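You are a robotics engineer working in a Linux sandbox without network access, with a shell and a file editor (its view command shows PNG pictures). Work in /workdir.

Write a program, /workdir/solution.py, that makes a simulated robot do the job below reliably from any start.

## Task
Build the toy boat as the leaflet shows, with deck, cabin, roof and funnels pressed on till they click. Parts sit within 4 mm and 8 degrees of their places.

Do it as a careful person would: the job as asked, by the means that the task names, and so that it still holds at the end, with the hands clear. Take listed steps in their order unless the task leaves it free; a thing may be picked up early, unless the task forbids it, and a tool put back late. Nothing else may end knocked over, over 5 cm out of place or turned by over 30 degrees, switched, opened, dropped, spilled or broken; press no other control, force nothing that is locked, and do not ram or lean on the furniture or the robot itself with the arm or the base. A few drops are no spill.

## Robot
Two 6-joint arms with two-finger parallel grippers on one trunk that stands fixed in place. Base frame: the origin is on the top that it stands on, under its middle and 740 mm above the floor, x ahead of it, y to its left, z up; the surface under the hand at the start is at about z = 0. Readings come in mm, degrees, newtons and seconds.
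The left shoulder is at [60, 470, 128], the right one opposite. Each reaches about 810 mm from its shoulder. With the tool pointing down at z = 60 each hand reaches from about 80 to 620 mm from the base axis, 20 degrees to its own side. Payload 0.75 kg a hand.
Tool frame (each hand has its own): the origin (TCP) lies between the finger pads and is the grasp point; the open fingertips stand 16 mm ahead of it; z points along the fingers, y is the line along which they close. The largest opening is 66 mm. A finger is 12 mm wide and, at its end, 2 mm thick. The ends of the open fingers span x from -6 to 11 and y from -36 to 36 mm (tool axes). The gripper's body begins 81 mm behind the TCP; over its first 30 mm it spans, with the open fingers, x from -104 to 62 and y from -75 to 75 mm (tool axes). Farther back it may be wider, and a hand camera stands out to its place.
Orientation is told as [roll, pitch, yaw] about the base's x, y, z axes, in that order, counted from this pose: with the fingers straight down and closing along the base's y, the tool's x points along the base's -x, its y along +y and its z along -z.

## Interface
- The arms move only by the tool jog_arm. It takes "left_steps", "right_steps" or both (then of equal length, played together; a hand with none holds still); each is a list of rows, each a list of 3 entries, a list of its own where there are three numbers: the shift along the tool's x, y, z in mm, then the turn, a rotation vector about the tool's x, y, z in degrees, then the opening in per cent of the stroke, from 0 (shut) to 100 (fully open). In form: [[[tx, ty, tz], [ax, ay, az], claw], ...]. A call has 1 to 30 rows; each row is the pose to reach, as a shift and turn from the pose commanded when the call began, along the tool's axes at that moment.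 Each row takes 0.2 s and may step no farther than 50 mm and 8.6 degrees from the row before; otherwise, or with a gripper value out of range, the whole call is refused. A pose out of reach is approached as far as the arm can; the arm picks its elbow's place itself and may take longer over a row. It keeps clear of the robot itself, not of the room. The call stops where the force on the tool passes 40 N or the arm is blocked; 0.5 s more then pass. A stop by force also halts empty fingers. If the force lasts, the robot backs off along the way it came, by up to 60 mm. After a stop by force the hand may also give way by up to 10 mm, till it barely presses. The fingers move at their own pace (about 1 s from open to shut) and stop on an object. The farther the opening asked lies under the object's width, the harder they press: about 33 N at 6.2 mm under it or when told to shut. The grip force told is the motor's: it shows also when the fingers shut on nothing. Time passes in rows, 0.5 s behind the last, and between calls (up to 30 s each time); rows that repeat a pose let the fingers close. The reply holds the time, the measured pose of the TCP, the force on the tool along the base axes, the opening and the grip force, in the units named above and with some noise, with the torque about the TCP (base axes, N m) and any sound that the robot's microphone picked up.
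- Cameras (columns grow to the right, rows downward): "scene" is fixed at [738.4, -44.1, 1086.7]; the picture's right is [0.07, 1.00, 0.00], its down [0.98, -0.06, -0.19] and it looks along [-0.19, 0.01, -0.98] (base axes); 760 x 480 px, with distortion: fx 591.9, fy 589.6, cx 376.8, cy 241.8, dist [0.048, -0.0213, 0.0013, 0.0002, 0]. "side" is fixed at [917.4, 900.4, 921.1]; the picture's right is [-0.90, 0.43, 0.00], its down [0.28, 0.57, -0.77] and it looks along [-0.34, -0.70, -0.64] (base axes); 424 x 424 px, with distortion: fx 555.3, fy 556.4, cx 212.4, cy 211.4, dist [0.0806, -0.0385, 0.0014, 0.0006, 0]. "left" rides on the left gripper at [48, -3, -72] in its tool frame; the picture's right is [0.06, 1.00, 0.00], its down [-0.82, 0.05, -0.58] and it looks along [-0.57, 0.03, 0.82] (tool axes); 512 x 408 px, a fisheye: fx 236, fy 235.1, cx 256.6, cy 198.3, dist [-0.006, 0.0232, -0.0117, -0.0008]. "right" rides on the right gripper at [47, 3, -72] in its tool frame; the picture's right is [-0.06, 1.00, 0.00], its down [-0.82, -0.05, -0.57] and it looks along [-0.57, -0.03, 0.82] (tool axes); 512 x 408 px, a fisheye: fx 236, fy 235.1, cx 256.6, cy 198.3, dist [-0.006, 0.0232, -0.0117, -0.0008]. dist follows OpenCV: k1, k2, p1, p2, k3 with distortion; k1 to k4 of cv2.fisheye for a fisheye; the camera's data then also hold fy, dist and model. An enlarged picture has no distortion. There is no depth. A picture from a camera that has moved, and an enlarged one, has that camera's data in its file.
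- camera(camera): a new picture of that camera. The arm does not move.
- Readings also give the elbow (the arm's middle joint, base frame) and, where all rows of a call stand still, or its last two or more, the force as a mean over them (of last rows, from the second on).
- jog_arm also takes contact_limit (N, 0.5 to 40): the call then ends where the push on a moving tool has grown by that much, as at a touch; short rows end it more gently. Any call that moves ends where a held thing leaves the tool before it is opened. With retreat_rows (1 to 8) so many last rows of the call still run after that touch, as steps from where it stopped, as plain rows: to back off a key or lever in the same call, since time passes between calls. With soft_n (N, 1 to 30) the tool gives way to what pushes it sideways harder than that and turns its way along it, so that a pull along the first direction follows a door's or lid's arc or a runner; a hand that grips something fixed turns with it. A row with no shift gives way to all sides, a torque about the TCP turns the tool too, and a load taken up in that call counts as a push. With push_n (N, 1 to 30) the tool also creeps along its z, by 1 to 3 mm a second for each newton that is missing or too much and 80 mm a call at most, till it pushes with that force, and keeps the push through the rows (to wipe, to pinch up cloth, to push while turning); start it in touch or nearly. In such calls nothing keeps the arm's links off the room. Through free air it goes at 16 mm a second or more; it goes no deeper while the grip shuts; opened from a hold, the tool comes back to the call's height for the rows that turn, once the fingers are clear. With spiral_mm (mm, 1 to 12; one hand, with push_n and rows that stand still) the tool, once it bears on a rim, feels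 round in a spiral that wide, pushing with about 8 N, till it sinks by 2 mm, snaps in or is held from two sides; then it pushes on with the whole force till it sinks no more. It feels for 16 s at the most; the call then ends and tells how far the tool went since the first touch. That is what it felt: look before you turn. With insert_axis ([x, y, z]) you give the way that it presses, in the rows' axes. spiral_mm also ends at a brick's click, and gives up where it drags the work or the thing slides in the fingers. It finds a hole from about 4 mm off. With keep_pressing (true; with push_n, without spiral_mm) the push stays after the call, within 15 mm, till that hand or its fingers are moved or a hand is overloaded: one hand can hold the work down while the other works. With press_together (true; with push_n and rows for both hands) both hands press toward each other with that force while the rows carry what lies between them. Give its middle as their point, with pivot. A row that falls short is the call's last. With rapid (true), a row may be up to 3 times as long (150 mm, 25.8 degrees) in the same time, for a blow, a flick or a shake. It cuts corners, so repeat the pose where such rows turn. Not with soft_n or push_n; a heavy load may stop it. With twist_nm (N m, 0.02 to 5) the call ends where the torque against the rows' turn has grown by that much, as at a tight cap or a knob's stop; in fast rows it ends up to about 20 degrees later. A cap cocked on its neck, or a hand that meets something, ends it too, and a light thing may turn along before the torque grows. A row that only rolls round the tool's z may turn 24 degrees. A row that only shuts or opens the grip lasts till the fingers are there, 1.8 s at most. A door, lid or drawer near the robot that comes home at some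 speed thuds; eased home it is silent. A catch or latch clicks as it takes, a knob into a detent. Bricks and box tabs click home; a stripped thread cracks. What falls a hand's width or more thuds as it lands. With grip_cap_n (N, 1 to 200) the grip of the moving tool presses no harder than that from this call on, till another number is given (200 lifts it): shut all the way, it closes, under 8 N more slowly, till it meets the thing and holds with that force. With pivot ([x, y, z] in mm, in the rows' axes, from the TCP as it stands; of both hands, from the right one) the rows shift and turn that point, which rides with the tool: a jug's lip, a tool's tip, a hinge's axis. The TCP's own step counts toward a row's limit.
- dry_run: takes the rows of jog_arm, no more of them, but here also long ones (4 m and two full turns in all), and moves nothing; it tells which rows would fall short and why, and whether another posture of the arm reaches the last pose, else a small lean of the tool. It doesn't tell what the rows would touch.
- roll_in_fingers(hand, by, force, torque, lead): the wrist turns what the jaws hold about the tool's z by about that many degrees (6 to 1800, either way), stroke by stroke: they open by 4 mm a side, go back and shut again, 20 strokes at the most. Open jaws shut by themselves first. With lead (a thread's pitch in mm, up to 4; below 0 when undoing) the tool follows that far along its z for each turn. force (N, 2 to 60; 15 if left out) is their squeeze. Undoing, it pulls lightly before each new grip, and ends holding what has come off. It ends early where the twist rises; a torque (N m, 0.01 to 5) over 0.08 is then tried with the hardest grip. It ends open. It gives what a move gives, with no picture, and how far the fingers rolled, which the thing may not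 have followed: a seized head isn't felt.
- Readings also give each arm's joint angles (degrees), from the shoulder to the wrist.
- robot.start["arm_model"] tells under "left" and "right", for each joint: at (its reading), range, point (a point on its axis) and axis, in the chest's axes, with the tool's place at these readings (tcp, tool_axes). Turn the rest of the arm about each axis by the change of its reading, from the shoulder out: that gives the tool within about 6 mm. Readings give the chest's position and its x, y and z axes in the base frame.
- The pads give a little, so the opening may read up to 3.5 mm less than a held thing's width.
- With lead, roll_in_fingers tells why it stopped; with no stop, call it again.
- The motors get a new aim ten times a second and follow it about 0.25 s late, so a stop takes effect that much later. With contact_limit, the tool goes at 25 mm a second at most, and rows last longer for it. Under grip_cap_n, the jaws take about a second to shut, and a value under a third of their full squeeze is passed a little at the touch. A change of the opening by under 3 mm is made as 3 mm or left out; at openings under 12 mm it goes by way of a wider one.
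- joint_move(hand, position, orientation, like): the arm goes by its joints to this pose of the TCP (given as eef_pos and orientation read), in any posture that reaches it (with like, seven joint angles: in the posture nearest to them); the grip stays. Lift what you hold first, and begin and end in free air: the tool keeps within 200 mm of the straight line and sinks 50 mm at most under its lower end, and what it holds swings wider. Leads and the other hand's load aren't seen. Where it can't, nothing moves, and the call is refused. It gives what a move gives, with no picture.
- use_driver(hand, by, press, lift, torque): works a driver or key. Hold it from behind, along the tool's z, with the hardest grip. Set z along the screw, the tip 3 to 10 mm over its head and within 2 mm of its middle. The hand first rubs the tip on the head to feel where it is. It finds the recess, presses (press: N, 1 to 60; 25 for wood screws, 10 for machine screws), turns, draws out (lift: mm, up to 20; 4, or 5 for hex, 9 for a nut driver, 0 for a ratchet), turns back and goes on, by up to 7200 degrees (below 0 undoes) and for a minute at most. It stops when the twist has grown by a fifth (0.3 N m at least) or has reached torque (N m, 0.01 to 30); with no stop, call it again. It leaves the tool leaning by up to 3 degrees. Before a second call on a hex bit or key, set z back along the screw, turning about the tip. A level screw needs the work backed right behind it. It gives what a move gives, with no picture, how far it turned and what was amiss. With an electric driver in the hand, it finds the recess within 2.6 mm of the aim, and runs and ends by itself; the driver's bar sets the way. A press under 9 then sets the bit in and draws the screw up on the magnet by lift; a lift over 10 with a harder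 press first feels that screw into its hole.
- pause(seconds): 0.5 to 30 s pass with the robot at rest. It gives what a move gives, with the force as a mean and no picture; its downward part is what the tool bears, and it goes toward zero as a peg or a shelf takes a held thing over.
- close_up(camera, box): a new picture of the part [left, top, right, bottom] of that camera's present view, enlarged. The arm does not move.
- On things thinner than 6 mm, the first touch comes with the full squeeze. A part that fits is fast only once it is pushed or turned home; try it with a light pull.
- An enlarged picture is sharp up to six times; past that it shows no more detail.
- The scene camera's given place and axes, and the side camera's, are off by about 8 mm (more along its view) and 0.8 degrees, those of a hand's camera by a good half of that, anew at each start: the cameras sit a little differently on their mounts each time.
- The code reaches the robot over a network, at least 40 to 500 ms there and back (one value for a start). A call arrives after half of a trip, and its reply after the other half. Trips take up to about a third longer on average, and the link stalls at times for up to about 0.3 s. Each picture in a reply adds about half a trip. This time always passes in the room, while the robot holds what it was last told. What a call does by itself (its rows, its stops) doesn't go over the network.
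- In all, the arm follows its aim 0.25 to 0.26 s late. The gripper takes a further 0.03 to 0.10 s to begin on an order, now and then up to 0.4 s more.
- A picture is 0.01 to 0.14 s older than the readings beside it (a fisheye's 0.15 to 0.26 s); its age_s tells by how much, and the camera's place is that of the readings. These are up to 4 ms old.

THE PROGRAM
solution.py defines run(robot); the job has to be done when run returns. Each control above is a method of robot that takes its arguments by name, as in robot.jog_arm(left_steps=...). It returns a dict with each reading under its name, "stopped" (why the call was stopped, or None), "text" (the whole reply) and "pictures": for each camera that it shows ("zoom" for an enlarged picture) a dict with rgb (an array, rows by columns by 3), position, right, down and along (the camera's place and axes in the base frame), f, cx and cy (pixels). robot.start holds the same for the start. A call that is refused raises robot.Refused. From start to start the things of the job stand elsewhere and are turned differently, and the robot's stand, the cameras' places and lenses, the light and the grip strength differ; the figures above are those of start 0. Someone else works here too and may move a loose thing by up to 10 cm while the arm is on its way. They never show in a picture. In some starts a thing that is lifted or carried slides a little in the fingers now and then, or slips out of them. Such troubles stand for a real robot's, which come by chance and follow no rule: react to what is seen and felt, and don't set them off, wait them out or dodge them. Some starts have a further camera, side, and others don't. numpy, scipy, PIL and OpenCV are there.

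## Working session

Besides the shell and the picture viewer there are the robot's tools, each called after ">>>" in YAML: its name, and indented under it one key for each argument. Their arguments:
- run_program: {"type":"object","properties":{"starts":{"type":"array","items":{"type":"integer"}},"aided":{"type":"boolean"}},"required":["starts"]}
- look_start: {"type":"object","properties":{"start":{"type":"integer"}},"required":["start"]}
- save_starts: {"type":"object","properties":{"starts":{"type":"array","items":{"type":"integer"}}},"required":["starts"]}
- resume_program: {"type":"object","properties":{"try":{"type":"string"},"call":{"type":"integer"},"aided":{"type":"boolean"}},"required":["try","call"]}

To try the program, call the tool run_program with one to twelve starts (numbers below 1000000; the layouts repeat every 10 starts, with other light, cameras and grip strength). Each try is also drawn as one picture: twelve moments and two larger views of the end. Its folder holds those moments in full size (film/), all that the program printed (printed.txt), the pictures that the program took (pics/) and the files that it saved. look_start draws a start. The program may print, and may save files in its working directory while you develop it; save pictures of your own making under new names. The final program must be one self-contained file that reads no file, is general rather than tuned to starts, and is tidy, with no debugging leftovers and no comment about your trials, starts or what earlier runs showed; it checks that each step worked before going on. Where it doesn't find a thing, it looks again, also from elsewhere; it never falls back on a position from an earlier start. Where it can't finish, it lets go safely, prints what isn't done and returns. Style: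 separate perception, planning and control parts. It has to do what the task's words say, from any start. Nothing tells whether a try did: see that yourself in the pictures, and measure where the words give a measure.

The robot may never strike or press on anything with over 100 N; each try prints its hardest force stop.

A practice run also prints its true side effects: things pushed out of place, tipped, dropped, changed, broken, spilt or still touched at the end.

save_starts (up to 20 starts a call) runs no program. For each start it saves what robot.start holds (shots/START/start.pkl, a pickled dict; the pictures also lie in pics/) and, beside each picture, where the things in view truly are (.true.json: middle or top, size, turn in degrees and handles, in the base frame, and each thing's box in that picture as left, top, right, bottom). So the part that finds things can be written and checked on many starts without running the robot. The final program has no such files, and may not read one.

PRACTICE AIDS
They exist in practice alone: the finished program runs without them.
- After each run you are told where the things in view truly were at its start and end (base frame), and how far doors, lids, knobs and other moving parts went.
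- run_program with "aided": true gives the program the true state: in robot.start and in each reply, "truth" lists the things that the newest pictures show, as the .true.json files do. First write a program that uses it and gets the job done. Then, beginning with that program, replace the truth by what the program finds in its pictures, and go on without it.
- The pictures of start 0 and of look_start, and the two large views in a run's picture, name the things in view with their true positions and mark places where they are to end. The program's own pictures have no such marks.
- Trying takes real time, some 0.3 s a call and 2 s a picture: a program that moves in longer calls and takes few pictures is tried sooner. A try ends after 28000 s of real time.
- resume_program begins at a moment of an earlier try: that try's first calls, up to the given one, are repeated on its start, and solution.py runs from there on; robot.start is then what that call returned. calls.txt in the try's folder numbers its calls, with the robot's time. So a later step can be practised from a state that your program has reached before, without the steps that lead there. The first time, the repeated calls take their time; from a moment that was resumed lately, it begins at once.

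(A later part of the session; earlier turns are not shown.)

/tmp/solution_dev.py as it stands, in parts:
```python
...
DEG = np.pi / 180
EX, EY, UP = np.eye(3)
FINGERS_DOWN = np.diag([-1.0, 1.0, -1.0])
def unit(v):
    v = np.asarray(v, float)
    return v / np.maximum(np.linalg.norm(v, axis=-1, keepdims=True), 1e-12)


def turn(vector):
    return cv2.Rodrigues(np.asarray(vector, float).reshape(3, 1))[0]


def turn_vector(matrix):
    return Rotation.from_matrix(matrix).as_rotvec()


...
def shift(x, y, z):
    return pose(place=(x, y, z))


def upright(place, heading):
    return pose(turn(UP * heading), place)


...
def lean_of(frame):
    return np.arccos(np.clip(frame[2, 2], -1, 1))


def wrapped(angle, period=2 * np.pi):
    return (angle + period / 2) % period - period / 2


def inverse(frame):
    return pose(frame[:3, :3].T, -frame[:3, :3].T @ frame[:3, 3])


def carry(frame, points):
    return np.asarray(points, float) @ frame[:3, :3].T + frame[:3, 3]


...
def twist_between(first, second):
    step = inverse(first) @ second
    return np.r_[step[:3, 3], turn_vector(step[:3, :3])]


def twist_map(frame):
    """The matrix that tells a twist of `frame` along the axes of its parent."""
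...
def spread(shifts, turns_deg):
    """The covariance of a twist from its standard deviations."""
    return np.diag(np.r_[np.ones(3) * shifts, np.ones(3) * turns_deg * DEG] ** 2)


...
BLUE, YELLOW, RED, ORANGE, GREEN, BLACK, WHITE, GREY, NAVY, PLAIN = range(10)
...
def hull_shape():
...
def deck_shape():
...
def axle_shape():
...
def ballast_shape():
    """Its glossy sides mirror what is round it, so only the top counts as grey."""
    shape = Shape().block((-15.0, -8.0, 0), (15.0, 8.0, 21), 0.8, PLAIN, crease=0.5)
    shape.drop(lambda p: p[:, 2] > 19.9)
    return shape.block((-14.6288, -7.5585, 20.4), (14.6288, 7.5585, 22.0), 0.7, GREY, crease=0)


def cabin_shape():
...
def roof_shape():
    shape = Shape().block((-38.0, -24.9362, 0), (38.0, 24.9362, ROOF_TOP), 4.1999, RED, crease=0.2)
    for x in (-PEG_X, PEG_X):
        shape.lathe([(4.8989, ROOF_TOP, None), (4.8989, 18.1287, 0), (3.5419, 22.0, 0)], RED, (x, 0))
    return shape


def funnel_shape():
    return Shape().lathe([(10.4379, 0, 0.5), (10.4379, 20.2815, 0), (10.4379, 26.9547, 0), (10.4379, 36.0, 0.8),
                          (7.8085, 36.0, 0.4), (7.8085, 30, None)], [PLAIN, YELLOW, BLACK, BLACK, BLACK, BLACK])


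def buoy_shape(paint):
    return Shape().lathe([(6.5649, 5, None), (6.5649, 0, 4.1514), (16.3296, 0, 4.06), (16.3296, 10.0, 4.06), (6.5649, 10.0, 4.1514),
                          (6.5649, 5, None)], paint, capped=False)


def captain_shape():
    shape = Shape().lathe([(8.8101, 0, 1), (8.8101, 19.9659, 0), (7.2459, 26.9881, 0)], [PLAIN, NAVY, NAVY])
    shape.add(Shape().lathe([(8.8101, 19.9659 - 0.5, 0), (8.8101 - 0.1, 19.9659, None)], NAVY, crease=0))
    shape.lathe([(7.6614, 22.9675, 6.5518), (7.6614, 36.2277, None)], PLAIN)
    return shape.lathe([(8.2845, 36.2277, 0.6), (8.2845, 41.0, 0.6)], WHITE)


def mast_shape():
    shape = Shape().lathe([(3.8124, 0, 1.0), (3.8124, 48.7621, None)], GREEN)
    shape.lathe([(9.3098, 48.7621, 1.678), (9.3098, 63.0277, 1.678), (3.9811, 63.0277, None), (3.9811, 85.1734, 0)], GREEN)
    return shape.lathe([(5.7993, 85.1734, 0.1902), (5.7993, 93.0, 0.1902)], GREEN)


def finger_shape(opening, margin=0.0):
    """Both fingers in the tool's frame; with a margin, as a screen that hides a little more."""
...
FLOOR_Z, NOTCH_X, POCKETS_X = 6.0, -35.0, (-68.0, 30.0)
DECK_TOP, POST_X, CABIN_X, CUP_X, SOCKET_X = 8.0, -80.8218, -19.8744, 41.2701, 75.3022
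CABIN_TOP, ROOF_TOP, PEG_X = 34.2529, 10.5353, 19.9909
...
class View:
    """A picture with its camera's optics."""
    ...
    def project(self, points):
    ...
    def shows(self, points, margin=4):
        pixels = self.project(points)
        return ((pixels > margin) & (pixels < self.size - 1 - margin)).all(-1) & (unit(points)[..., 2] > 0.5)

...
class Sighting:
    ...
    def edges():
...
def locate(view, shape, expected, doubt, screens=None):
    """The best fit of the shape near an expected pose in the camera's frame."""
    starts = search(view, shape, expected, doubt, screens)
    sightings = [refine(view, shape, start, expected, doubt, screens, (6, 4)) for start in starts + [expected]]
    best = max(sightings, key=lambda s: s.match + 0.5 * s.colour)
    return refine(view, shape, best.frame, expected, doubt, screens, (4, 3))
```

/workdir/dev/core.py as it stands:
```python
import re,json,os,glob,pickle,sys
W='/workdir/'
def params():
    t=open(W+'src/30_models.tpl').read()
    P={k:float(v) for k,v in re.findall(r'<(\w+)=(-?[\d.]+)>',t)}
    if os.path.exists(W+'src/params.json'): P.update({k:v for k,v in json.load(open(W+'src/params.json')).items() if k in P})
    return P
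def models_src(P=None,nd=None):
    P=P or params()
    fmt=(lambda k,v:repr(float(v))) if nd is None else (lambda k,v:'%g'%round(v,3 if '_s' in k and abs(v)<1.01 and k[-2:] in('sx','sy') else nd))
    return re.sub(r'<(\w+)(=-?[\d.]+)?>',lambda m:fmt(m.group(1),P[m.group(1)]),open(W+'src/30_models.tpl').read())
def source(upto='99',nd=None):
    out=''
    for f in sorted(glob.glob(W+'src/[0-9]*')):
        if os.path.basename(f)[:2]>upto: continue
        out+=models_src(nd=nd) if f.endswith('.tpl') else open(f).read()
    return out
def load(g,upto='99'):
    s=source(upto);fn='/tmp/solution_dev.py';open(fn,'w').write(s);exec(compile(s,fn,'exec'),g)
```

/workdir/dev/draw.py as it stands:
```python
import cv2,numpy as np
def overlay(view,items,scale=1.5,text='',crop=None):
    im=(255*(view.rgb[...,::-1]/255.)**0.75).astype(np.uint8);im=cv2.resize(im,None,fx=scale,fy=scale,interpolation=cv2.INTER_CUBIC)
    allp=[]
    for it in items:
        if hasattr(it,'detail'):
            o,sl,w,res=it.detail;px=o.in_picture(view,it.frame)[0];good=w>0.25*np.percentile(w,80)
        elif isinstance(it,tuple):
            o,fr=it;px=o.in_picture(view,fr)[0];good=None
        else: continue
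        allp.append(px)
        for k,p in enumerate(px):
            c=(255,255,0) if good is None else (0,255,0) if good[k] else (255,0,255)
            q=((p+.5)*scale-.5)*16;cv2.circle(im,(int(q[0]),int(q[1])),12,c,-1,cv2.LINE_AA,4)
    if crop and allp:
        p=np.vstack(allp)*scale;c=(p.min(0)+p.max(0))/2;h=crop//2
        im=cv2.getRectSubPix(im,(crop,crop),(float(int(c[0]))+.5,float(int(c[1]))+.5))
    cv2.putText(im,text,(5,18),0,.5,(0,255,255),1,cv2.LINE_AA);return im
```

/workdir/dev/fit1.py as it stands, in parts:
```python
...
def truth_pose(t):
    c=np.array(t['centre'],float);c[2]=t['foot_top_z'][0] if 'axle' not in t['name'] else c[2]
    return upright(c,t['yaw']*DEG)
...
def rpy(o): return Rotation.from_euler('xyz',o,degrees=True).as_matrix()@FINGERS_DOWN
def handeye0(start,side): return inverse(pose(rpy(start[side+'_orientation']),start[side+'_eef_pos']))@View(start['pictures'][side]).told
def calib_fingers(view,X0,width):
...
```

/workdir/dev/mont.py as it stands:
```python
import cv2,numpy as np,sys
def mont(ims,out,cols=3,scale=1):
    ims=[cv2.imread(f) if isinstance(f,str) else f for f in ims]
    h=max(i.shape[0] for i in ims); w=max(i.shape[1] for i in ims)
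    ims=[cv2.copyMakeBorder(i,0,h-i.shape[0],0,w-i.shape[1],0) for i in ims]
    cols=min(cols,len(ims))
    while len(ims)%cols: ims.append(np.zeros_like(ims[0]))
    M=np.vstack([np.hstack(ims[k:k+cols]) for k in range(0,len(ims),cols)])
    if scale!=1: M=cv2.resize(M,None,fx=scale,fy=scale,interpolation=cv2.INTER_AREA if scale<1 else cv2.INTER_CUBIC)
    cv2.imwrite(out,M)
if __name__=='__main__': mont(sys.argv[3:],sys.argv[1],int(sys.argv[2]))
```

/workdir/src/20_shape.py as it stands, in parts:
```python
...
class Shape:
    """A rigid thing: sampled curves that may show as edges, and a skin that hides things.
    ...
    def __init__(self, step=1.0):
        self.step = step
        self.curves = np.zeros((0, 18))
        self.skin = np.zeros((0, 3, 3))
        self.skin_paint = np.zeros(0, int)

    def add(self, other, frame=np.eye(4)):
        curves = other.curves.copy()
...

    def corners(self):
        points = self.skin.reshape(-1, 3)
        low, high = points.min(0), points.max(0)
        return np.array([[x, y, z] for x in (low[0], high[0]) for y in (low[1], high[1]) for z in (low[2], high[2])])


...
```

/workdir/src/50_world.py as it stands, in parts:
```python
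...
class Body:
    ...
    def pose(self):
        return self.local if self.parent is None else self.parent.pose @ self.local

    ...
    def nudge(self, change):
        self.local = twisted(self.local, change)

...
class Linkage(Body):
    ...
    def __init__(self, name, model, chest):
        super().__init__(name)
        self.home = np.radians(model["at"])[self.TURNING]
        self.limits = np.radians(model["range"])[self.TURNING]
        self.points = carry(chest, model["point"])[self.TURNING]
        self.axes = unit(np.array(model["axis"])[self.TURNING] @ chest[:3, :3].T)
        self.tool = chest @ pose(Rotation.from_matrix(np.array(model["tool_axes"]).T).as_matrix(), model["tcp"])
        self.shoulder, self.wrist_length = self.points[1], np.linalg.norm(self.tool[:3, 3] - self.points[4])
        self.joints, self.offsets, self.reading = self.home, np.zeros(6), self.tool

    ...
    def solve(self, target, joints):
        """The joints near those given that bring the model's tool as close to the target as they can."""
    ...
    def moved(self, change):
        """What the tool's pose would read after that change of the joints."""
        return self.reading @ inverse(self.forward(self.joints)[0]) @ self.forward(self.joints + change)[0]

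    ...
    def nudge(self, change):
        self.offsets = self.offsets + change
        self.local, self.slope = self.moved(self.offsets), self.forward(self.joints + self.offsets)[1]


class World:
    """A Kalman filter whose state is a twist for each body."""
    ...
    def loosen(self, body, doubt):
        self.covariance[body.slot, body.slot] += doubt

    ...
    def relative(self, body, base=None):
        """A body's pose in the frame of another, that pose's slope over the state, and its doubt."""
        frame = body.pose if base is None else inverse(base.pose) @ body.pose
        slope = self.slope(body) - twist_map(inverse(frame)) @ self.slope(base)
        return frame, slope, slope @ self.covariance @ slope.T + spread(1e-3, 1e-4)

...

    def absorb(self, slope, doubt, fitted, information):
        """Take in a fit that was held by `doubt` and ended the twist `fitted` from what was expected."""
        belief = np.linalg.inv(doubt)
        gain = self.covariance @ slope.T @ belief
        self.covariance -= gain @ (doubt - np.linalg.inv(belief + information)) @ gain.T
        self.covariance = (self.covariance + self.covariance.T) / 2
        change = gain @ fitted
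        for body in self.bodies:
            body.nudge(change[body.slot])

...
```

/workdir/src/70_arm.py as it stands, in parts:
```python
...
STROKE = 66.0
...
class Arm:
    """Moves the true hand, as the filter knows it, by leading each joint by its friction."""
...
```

View /workdir/v/a.png

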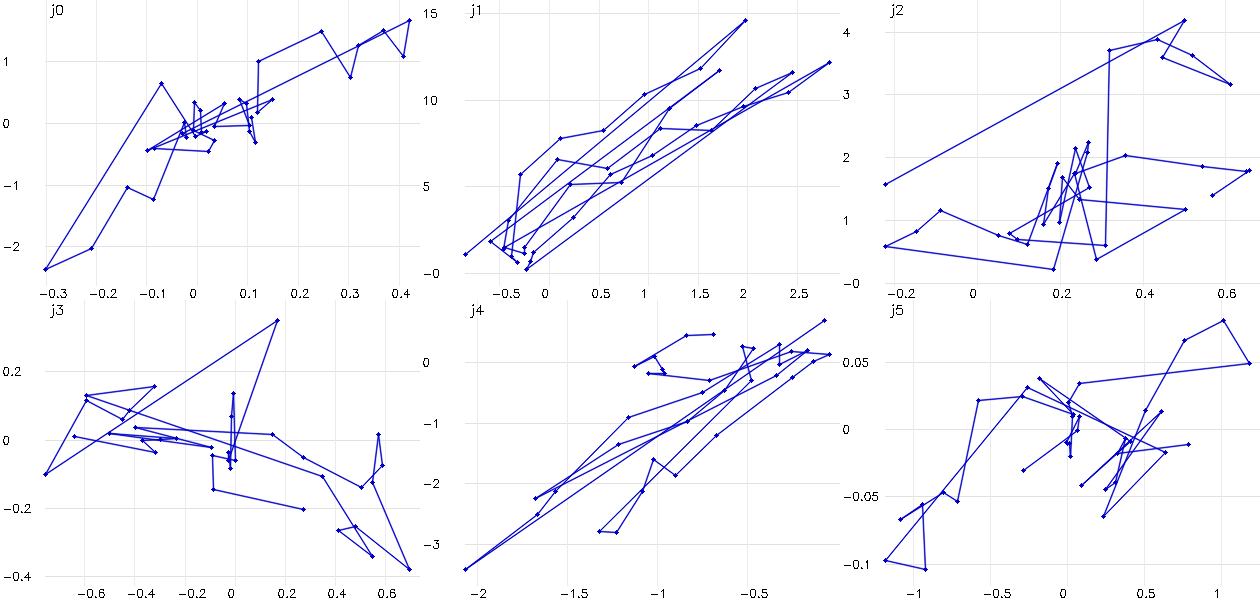

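```bash
cd /workdir && python - <<'E'
s=open('src/50_world.py').read()
s=s.replace('''        self.shoulder, self.wrist_length = self.points[1], np.linalg.norm(self.tool[:3, 3] - self.points[4])
''','''        self.shoulder, elbow, wrist = self.points[[1, 2, 4]]
        self.lengths = np.linalg.norm([elbow - self.shoulder, wrist - elbow, self.tool[:3, 3] - wrist], axis=1)
''')
a=s.index('    def absorb(')
s=s[:a]+'''    def absorb(self, slope, doubt, information, pull):
        """Take in a measurement of a relative pose; `pull` is its information times its surprise."""
        belief = np.linalg.inv(doubt)
        after = np.linalg.inv(belief + information)
        gain = self.covariance @ slope.T @ belief
        self.covariance -= gain @ (doubt - after) @ gain.T
        self.covariance = (self.covariance + self.covariance.T) / 2
        change = gain @ after @ pull
        for body in self.bodies:
            body.nudge(change[body.slot])

    def tell(self, body, base, frame, doubt):
        """Take in that a body is at a pose in the frame of `base`, give or take the doubt."""
        expected, slope, own = self.relative(body, base)
        information = np.linalg.inv(doubt)
        self.absorb(slope, own, information, information @ twist_between(expected, frame))
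'''
open('src/50_world.py','w').write(s)
s=open('src/20_shape.py').read()
s=s.replace('''    def corners(self):
''','''    def cloud(self):
        """Points every few mm along the skin's edges."""
        if self.points is None:
            first, second = self.skin.reshape(-1, 3), np.roll(self.skin, 1, axis=1).reshape(-1, 3)
            counts = (np.linalg.norm(second - first, axis=1) / 2.5).astype(int) + 1
            points = np.vstack([np.linspace(a, b, n, endpoint=False) for a, b, n in zip(first, second, counts)])
            self.points = points[np.unique(np.round(points / 3), axis=0, return_index=True)[1]]
        return self.points

    def corners(self):
''').replace('''        self.skin_paint = np.zeros(0, int)
''','''        self.skin_paint = np.zeros(0, int)
        self.points = None
''')
open('src/20_shape.py','w').write(s)
E
cat > src/52_kit.py <<'E'


# ======================================================================================
# The kit, as the leaflet shows it
# ======================================================================================

TRAY_FLOOR = 4.0
DECK_Z = 35.0
ANY_WAY = np.arange(24) * 15 * DEG
CROSSWISE = np.array([0, np.pi])


class Part(Body):
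    """A part, its seat in the hull's frame, and how it is held and put on.

    period: the turn after which it looks the same, 0 if it is round
    pinches: points between the fingertips; width and headings: the fingers' gap and directions
    depth: how far it sinks from the first touch to its seat; clicks: whether it is pressed on
    """

    def __init__(self, name, shape, support, seat, period, pinches, width, headings, depth, clicks=False):
        super().__init__(name, shape)
        self.support, self.seat, self.period = support, shift(seat[0], 0, seat[1]), period
        self.pinches, self.width, self.headings = np.array(pinches, float), width, headings
        self.depth, self.clicks, self.seated = depth, clicks, False

    def target(self):
        """Where its seat is now."""
        return self.support.pose @ inverse(self.support.seat) @ self.seat

    def turns(self):
        """The turns about its upright axis that leave it looking the same."""
        return np.arange(0, 2 * np.pi - 1e-6, self.period) if self.period else ANY_WAY


def make_kit():
    """The hull, and then the other parts in the order of the leaflet's steps."""
    half, whole = np.pi, 2 * np.pi
    top = DECK_Z + DECK_TOP
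    hull = Part("hull", hull_shape(), None, (0, 0), whole, [(0, 33, 33), (0, -33, 33)], 4, CROSSWISE, 0)
    weights = [Part(name, ballast_shape(), hull, (x, FLOOR_Z), half, [(0, 0, 15)], 16, CROSSWISE, 6)
               for name, x in zip(("aft weight", "fore weight"), POCKETS_X)]
    axle = Part("axle", axle_shape(), hull, (NOTCH_X, 30), half, [(0, 0, 0)], 12, CROSSWISE, 13)
    axle.seat = axle.seat @ upright((0, 0, 0), np.pi / 2)
    deck = Part("deck", deck_shape(), hull, (0, DECK_Z), whole, [(-10, 0, 16.5)], 29.5, CROSSWISE, 5, True)
    cabin = Part("cabin", cabin_shape(), deck, (CABIN_X, top), half, [(0, 0, 21)], 40, CROSSWISE, 13, True)
    roof = Part("roof", roof_shape(), cabin, (CABIN_X, top + CABIN_TOP), half, [(0, 0, 6)], 50, CROSSWISE, 5, True)
    funnels = [Part(name, funnel_shape(), roof, (CABIN_X + x, top + CABIN_TOP + ROOF_TOP), 0, [(0, 0, 20)], 21, ANY_WAY,
                    11.5, True) for name, x in (("aft funnel", -PEG_X), ("fore funnel", PEG_X))]
    buoys = [Part(name, buoy_shape(paint), deck, (POST_X, top + z), 0, [(0, 0, 5.5)], 32.5, ANY_WAY, 27 - z)
             for name, paint, z in (("orange buoy", ORANGE, 0), ("white buoy", WHITE, 10))]
    captain = Part("captain", captain_shape(), deck, (CUP_X, top), whole, [(0, 0, 17)], 17.7, ANY_WAY, 8.5)
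    mast = Part("mast", mast_shape(), deck, (SOCKET_X, top), 0, [(0, 0, 55)], 18.6, ANY_WAY, 15.5)
    return [hull, *weights, axle, deck, cabin, roof, *funnels, *buoys, captain, mast]
E
cat > src/55_eyes.py <<'E'


# ======================================================================================
# Perception: looking at parts whose places are roughly known
# ======================================================================================

FIT_FLOOR = spread(0.12, 0.12)


class Camera(Body):
    """A fixed camera, or one that rides on an arm's hand."""

    def __init__(self, name, picture, world, arm=None):
        super().__init__(name)
        self.whole, self.arm = View(picture), arm
        if arm is None:
            world.put(self, None, self.whole.told, spread((8, 8, 14), 0.8))
        else:
            self.mount = inverse(arm.linkage.reading) @ self.whole.told
            world.put(self, arm.hand, self.mount, spread(4, 0.45))

    def box_round(self, points):
        """A box of the whole picture that holds these points of the base frame."""
        pixels = self.whole.project(carry(inverse(self.pose), points))
        low, high = (np.clip(p, 0, self.whole.size) for p in (pixels.min(0), pixels.max(0)))
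        aspect = self.whole.size / self.whole.size.max() if self.arm is None else np.ones(2)
        half = np.minimum(aspect * max(((high - low) / aspect).max() / 2, 45), self.whole.size / 2)
        middle = np.clip((low + high) / 2, half, self.whole.size - half)
        return np.round(np.r_[middle - half, middle + half]).astype(int).tolist()


class Eyes:
    """Takes pictures and feeds what they show to the filter."""

    def __init__(self, robot, world, arms, parts):
        self.robot, self.world, self.parts = robot, world, parts
        pictures = robot.start["pictures"]
        self.fixed = [Camera(name, pictures[name], world) for name in ("scene", "side") if name in pictures]
        for arm in arms:
            arm.camera = Camera(arm.side, pictures[arm.side], world, arm)

    def shoot(self, camera, points=None):
        """A picture, enlarged to these points of the base frame if they fill little of it."""
        box = None if points is None else camera.box_round(points)
        if box is None or box[2] - box[0] > 0.62 * camera.whole.size[0]:
            picture = self.robot.camera(camera=camera.name)["pictures"][camera.name]
        else:
            picture = self.robot.close_up(camera=camera.name, box=box)["pictures"]["zoom"]
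        view = View(picture, camera.whole.cast)
        if camera.arm:
            camera.arm.linkage.take(view.told @ inverse(camera.mount), camera.arm.linkage.joints)
        return view

    def surround(self, body, camera, points, margin=4.0):
        """Base-frame points round these points of a body, as far out as its pose is in doubt."""
        doubt = self.world.relative(body, camera)[2]
        margin += 2.5 * np.sqrt(np.diag(doubt)[:3].max())
        return carry(body.pose, (np.asarray(points)[:, None] + margin * np.vstack([np.eye(3), -np.eye(3)])).reshape(-1, 3))

    def screens(self, camera, view, apart):
        """All that can hide something in this view, but for the parts set `apart`."""
        screens, frame = Shape(), inverse(camera.pose)
        for part in self.parts:
            if part.slot and part not in apart and view.shows(carry(frame @ part.pose, part.shape.cloud()[::9]), -30).any():
                screens.add(part.shape, frame @ part.pose)
        if camera.arm:
            screens.add(finger_shape(camera.arm.width, 1.2), frame @ camera.arm.hand.pose)
        return screens

    def sight(self, camera, view, body, group=None, slack=spread(0.5, 0.6)):
        """Fit a body, or a group of parts that move with it, near where it is expected."""
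        shape = body.shape
        if group:
            shape = Shape()
            for part in group:
                shape.add(part.shape, inverse(body.pose) @ part.pose)
        expected, _, doubt = self.world.relative(body, camera)
        doubt = 3 * doubt + slack
        sighting = locate(view, shape, expected, doubt, self.screens(camera, view, group or [body]))
        sighting.pull = (np.linalg.inv(doubt) + sighting.information) @ twist_between(expected, sighting.frame)
        return sighting

    def believe(self, camera, body, sighting):
        """Take in a fit; if it is far from what was expected, it is the body that has moved."""
        damping = np.linalg.inv(np.eye(6) + sighting.information @ FIT_FLOOR)
        information, pull = damping @ sighting.information, damping @ sighting.pull
        _, slope, doubt = self.world.relative(body, camera)
        change = np.linalg.solve(np.linalg.inv(doubt) + information, pull)
        if change @ np.linalg.solve(doubt, change) > 25:
            self.world.loosen(body, 4 * np.outer(change, change))
            doubt = self.world.relative(body, camera)[2]
        self.world.absorb(slope, doubt, information, pull)

    def measure(self, camera, view, body, group=None, **options):
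        """Find a body in a view and take that in.  Returns whether it was there."""
        sighting = self.sight(camera, view, body, group, **options)
        found = sighting.match > 0.45 and sighting.share > 0.04
        if found:
            self.believe(camera, body, sighting)
        return found

    def find_fingers(self, arm):
        """Learn where the hand's camera sits from where it sees the fingers."""
        camera, shape = arm.camera, finger_shape(arm.width)
        view = self.shoot(camera, self.surround(arm.hand, camera, [(3, y * arm.width / 2, z) for y in (1, -1) for z in (16, -15)]))
        expected, _, doubt = self.world.relative(arm.hand, camera)
        doubt = doubt + twist_map(camera.local) @ spread(0.5, 0.1) @ twist_map(camera.local).T
        sighting = locate(view, shape, expected, doubt)
        if sighting.match > 0.45:
            sighting.pull = (np.linalg.inv(doubt) + sighting.information) @ twist_between(expected, sighting.frame)
            self.believe(camera, arm.hand, sighting)
        return sighting.match > 0.45
E
cat > src/60_plan.py <<'E'


# ======================================================================================
# Planning: room for the hand and the arm, grasps and routes
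# ======================================================================================

PINCH = np.array([2.7, 0, 10.5])
TIP_AHEAD = 16.0
SPAN_LIMIT = 592.0
BEAM_BEND = 11.3 * DEG
TILTS = np.array([-30, -20, -10, 0, 10, 15, 20, 25, 30, 35, 40, 45]) * DEG


def tool_pose(place, heading, tilt):
    """The hand with its pinch at a place; a positive tilt points the fingers along the heading."""
    return pose(turn(UP * heading) @ turn(-EY * tilt) @ FINGERS_DOWN, place) @ shift(*-PINCH)


def raised(frame, height):
    return shift(0, 0, height) @ frame


def hand_solids(opening):
    """Boxes in the tool's frame: back z, front z, and x and y limits at the back and the front."""
    h = opening / 2
    return np.array([[-40, TIP_AHEAD, -23, 19, h, h + 26, -2.2, 7.7, h, h + 2],
                     [-40, TIP_AHEAD, -23, 19, -h - 26, -h, -2.2, 7.7, -h - 2, -h],
                     [-60, -40, -30, 25, h, h + 32, -23, 19, h, h + 26],
                     [-60, -40, -30, 25, -h - 32, -h, -23, 19, -h - 26, -h],
                     [-80, -60] + [-30, 26, -h - 32, h + 32] * 2,
                     [-100, -79] + [-32, 32, -76, 76] * 2,
                     [-100, -62] + [30, 64, -15, 15] * 2,
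                     [-145, -81] + [-112, -30, -25, 25] * 2,
                     [-215, -95] + [-35, 35, -40, 40] * 2], float)


def solid_corners(solids):
    return np.array([(s[2 + 4 * end + i], s[4 + 4 * end + j], s[end]) for s in solids
                     for end in (0, 1) for i in (0, 1) for j in (0, 1)])


def solid_gaps(solids, points):
    """How near the points come to each solid."""
    x, y, z = points.T
    back, front = solids[:, :1], solids[:, 1:2]
    share = np.clip((z - back) / (front - back), 0, 1)
    x0, x1, y0, y1 = (solids[:, k:k + 1] + share * (solids[:, k + 4:k + 5] - solids[:, k:k + 1]) for k in range(2, 6))
    squares = sum(np.maximum(np.maximum(low - v, v - high), 0) ** 2 for v, low, high in ((x, x0, x1), (y, y0, y1), (z, back, front)))
    return np.sqrt(squares.min(1, initial=1e4))


def leaflet_gap(points):
    """How far points are from the wedge between the shoulders that is left to the leaflet."""
    x, y, z = np.moveaxis(points, -1, 0)
    outside = np.maximum([145 - x, np.abs(y - 113) - 259, z - 268], 0)
    return np.maximum(np.linalg.norm(outside, axis=0), (x - 318) * 0.882 + z * 0.47)


def swing_of(linkage, tool):
    """The bearing of the wrist from the shoulder, and the hand's heading counted from it."""
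    out = tool[:3, 3] - linkage.lengths[2] * tool[:3, 2] - linkage.shoulder
    bearing = np.arctan2(out[1], out[0])
    return bearing, wrapped(np.arctan2(-tool[0, 1], tool[1, 1]) - bearing)


def arm_margin(linkage, tool):
    """The least of what is left of the arm's reach and of its links' room over the leaflet."""
    upper, fore, hand = linkage.lengths
    wrist = tool[:3, 3] - hand * tool[:3, 2]
    out = wrist - linkage.shoulder
    span, level = np.linalg.norm(out), unit(out * (1, 1, 0))
    if not 280 < span < SPAN_LIMIT:
        return min(SPAN_LIMIT - span, span - 280)
    rise = np.arcsin(out[2] / span) + np.arccos((upper ** 2 + span ** 2 - fore ** 2) / (2 * upper * span))
    elbow = linkage.shoulder + upper * (np.cos(rise) * level + np.sin(rise) * UP)
    beam = np.cos(rise + BEAM_BEND) * level + np.sin(rise + BEAM_BEND) * UP
    return min(SPAN_LIMIT - span, 3 * (leaflet_gap(linkage.shoulder + np.arange(100, 300, 8)[:, None] * beam).min() - 23),
               leaflet_gap(np.linspace(elbow, wrist, 8)).min() - 45)


class Clutter:
    """The parts that stand about, as points."""

    def __init__(self, placed):
        self.points = np.vstack([np.zeros((0, 3))] + [carry(frame, part.shape.cloud()) for part, frame in placed])

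    def near(self, place, radius):
        nearby = Clutter([])
        nearby.points = self.points[np.linalg.norm(self.points[:, :2] - place[:2], axis=1) < radius]
        return nearby

    def gaps(self, tool, solids):
        """How near each solid comes to the parts or the leaflet, and, but for the fingers, the trays."""
        corners = carry(tool, solid_corners(solids)).reshape(len(solids), 8, 3)
        gaps = np.minimum(solid_gaps(solids, carry(inverse(tool), self.points)), leaflet_gap(corners).min(1))
        gaps[2:] = np.minimum(gaps[2:], corners[2:, :, 2].min(1) - 18)
        return gaps


class Stance:
    """A way for the hand to be at a part: its pose in the part's frame, its opening and its merit."""

    def __init__(self, grasp, opening, merit):
        self.grasp, self.opening, self.merit = grasp, opening, merit


def grasp_pose(pinch, heading, tilt, floor):
    """The hand at a pinch, drawn back as far as keeps the fingertips off the floor."""
    grasp = tool_pose(pinch, heading, tilt)
    lowest = carry(grasp, [(-2.2, 0, TIP_AHEAD), (7.7, 0, TIP_AHEAD)])[:, 2].min()
    return grasp @ shift(0, 0, -max(0, floor + 0.3 - lowest) / np.cos(tilt))


def stance_at(arm, frame, grasp, width, clutter, lift):
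    """How well an arm can come down on a part at `frame` with that grasp; None if it cannot."""
    tool = frame @ grasp
    swing = abs(swing_of(arm.linkage, tool)[1])
    reach = min(arm_margin(arm.linkage, raised(tool, height)) for height in (0, lift))
    if swing > 150 * DEG or reach < 0:
        return None
    for spare in (14, 10, 6):
        opening = min(width + spare, STROKE)
        solids = hand_solids(opening)
        gaps = np.min([clutter.gaps(raised(tool, height), solids) for height in (0, 15, 35)], axis=0)
        fingers, body = gaps[:2].min(), gaps[2:].min()
        if body < 4:
            return None
        if fingers > min(spare / 2 - 1, 3):
            merit = min(reach, 30) / 3 + min(body, 16) + 2 * min(fingers, 6) + spare / 2 - swing / (25 * DEG)
            return Stance(grasp, opening, merit)
    return None


class Leg:
    """One arm's move of a part: its stances at both ends, the second in the frame of the goal."""

    def __init__(self, arm, take, put, turn_at_goal, merit):
        self.arm, self.take, self.put, self.turn_at_goal, self.merit = arm, take, put, turn_at_goal, merit


def plan_leg(arms, part, start, goal, others, others_later=None, any_turn=False):
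    """The best way to take a part at `start` and put it at `goal`, or None.

    `others` lists the other parts with their poses.
    """
    ends = [Clutter(placed + [(part, frame)]).near(frame[:3, 3], 210)
            for placed, frame in ((others, start), (others_later or others, goal))]
    floor, step = part.shape.cloud()[:, 2].min(), 2 * np.pi / len(part.headings)
    turns = part.headings if any_turn and len(part.headings) > 2 else part.turns()
    best = None
    for arm in arms:
        for pinch in part.pinches:
            for tilt in TILTS:
                grasps = [grasp_pose(pinch, heading, tilt, floor) for heading in part.headings]
                puts = [stance_at(arm, goal, grasp, part.width, ends[1], part.depth + 20) for grasp in grasps]
                takes = [stance_at(arm, start, grasp, part.width, ends[0], 45) for grasp in grasps] if any(puts) else []
                for k, take in enumerate(takes):
                    for angle in turns if take else []:
                        put = puts[(k + round(angle / step)) % len(puts)]
                        merit = put and take.merit + put.merit - abs(tilt - 8 * DEG) / (3 * DEG)
                        if put and (best is None or merit > best.merit):
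                            best = Leg(arm, take, put, angle, merit)
    return best


def glide(linkage, start, goal, share):
    """A pose part of the way between two, turning the way that the wrist's limits allow."""
    change = sum(swing_of(linkage, goal)) - sum(swing_of(linkage, start))
    rest = turn_vector(start[:3, :3].T @ turn(-UP * change) @ goal[:3, :3])
    return pose(turn(UP * change * share) @ start[:3, :3] @ turn(rest * share),
                start[:3, 3] + share * (goal[:3, 3] - start[:3, 3]))


def plan_route(linkage, start, goal, solids, clutter):
    """Poses a row apart: up, across as low as there is room, and down."""
    def line(first, second, pace):
        count = int(np.linalg.norm(second[:3, 3] - first[:3, 3]) / pace) + 1
        return [raised(first, (second[2, 3] - first[2, 3]) * (k + 1) / count) for k in range(count)]

    turning = abs(sum(swing_of(linkage, goal)) - sum(swing_of(linkage, start))) + abs(lean_of(goal) - lean_of(start))
    count = int(max(np.linalg.norm(goal[:3, 3] - start[:3, 3]) / 25, turning / (7 * DEG))) + 2
    best, least = None, np.inf
    for height in min(start[2, 3], goal[2, 3]) + np.array([0, 20, 40, 60, 85, 110, 140]):
        first, last = (raised(end, max(0, height - end[2, 3])) for end in (start, goal))
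        for inward in (0, 30, 60, 100):
            if height + inward / 2 > least:
                break
            across = [glide(linkage, first, last, k / count) for k in range(count + 1)]
            for k, row in enumerate(across):
                row[:2, 3] += inward * np.sin(np.pi * k / count) * unit(linkage.shoulder[:2] - row[:2, 3])
            cost = height + inward / 2 + 30 * sum(max(0, -arm_margin(linkage, row)) for row in across)
            for row in across if cost < least else []:
                cost += 30 * max(0, 16 - clutter.near(row[:3, 3], 200).gaps(row, solids).min())
            if cost < least:
                best, least = line(start, first, 20) + across[1:] + line(last, goal, 20), cost
    return best
E
cat > dev/t_plan.py <<'E'
from fit1 import *
import glob
core.load(globals(),'75')
NAMES={'hull':'boat hull','aft weight':'ballast weight','fore weight':'ballast weight','axle':'paddle wheel axle','deck':'boat deck','cabin':'boat cabin','roof':'cabin roof','aft funnel':'boat funnel','fore funnel':'boat funnel','orange buoy':'orange lifebuoy','white buoy':'white lifebuoy','captain':'toy captain','mast':'boat mast'}
def layout(i):
    S=[]
    for f in glob.glob(f'shots/{i}/pics/*.true.json')+glob.glob(f'shots/{i+10}/pics/*.true.json'):
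        t=json.load(open(f))
        for x in t['things'] if isinstance(t,dict) else t:
            if not any(x['name']==y['name'] and x['centre']==y['centre'] for y in S): S.append(x)
    return S
class Fake:
    def __init__(s,i): s.start=pickle.load(open(f'shots/{i}/start.pkl','rb'))
def setup(i):
    r=Fake(i);W=World();arms=[Arm(r,s,W) for s in('right','left')];kit=make_kit();S=layout(i)
    for p in kit:
        t=next(t for t in S if t['name']==NAMES[p.name]);S.remove(t);p.local=truth_pose(t)
    return arms,kit
def describe(leg,start,goal):
    if not leg: return 'NONE'
    a,b=start@leg.take.grasp,goal@leg.put.grasp;h=lambda t:np.arctan2(-t[0,1],t[1,1])/DEG
    return '%s t%d h%d>%d m%.0f/%.0f'%(leg.arm.side[0],np.arctan2(leg.take.grasp[:3,2]@np.cross(leg.take.grasp[:3,1],UP),-leg.take.grasp[2,2])/DEG,h(a),h(b),leg.take.merit,leg.put.merit)
if __name__=='__main__':
  for i in map(int,sys.argv[2:]):
    x,y,h=eval(sys.argv[1]);arms,kit=setup(i);t0=time.time();out=[]
    for p in kit:
        goal=upright((x,y,0),h*DEG)@p.seat
        if 'buoy' in p.name: p.local=upright((400,-190,0),0)
        leg=plan_leg(arms,p,p.local,goal,[(q,q.local) for q in kit if q is not p]);out.append(p.name[:6]+':'+describe(leg,p.local,goal));p.local=goal
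    print(i,' | '.join(out),'%.1fs'%(time.time()-t0))
E
python dev/t_plan.py 400,-30,125 0 3 5 7
```

```text
0 hull:r t10 h85>125 m43/42 | aft we:r t10 h-5>-55 m44/36 | fore w:r t10 h-5>125 m44/35 | axle:r t10 h-5>35 m44/39 | deck:r t-10 h-5>-55 m44/40 | cabin:l t40 h-83>-55 m42/40 | roof:l t35 h-83>-55 m43/41 | aft fu:l t35 h-53>-39 m44/36 | fore f:l t29 h6>-55 m41/45 | orange:r t14 h45>125 m45/31 | white :r t10 h45>125 m45/42 | captai:l t25 h-113>-84 m41/40 | mast:l t10 h-38>-55 m45/45 25.2s
3 hull:r t14 h89>125 m43/42 | aft we:r t10 h-6>-55 m43/36 | fore w:r t14 h-6>125 m41/36 | axle:r t10 h-6>35 m44/39 | deck:r t-10 h-6>-55 m44/40 | cabin:l t40 h-88>-55 m35/40 | roof:l t35 h-88>-55 m42/41 | aft fu:l t35 h-43>-39 m44/36 | fore f:l t25 h1>-55 m43/42 | orange:r t14 h45>125 m45/31 | white :r t10 h45>125 m45/42 | captai:l t25 h-117>-84 m41/40 | mast:l t10 h-28>-55 m45/45 20.1s
5 hull:r t10 h111>125 m42/42 | aft we:r t10 h-6>-55 m44/36 | fore w:r t10 h-6>125 m44/35 | axle:r t10 h-6>35 m44/39 | deck:r t-10 h-6>-55 m44/40 | cabin:l t40 h-89>-55 m39/40 | roof:l t35 h-89>-55 m42/41 | aft fu:l t35 h-59>-39 m44/36 | fore f:l t25 h0>-55 m42/42 | orange:r t14 h45>125 m45/31 | white :r t10 h45>125 m45/42 | captai:l t25 h-119>-84 m41/40 | mast:l t10 h-29>-55 m45/45 21.3s
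7 hull:r t10 h101>125 m43/42 | aft we:r t10 h-4>-55 m44/36 | fore w:r t10 h-4>125 m44/35 | axle:r t10 h-4>35 m44/39 | deck:r t-10 h-4>-55 m45/40 | cabin:l t40 h-88>-55 m41/40 | roof:l t35 h-88>-55 m42/41 | aft fu:l t35 h-57>-39 m44/36 | fore f:l t25 h1>-55 m42/42 | orange:r t14 h45>125 m45/31 | white :r t10 h45>125 m45/42 | captai:l t25 h-117>-84 m41/40 | mast:l t10 h-28>-55 m45/45 18.1s
```

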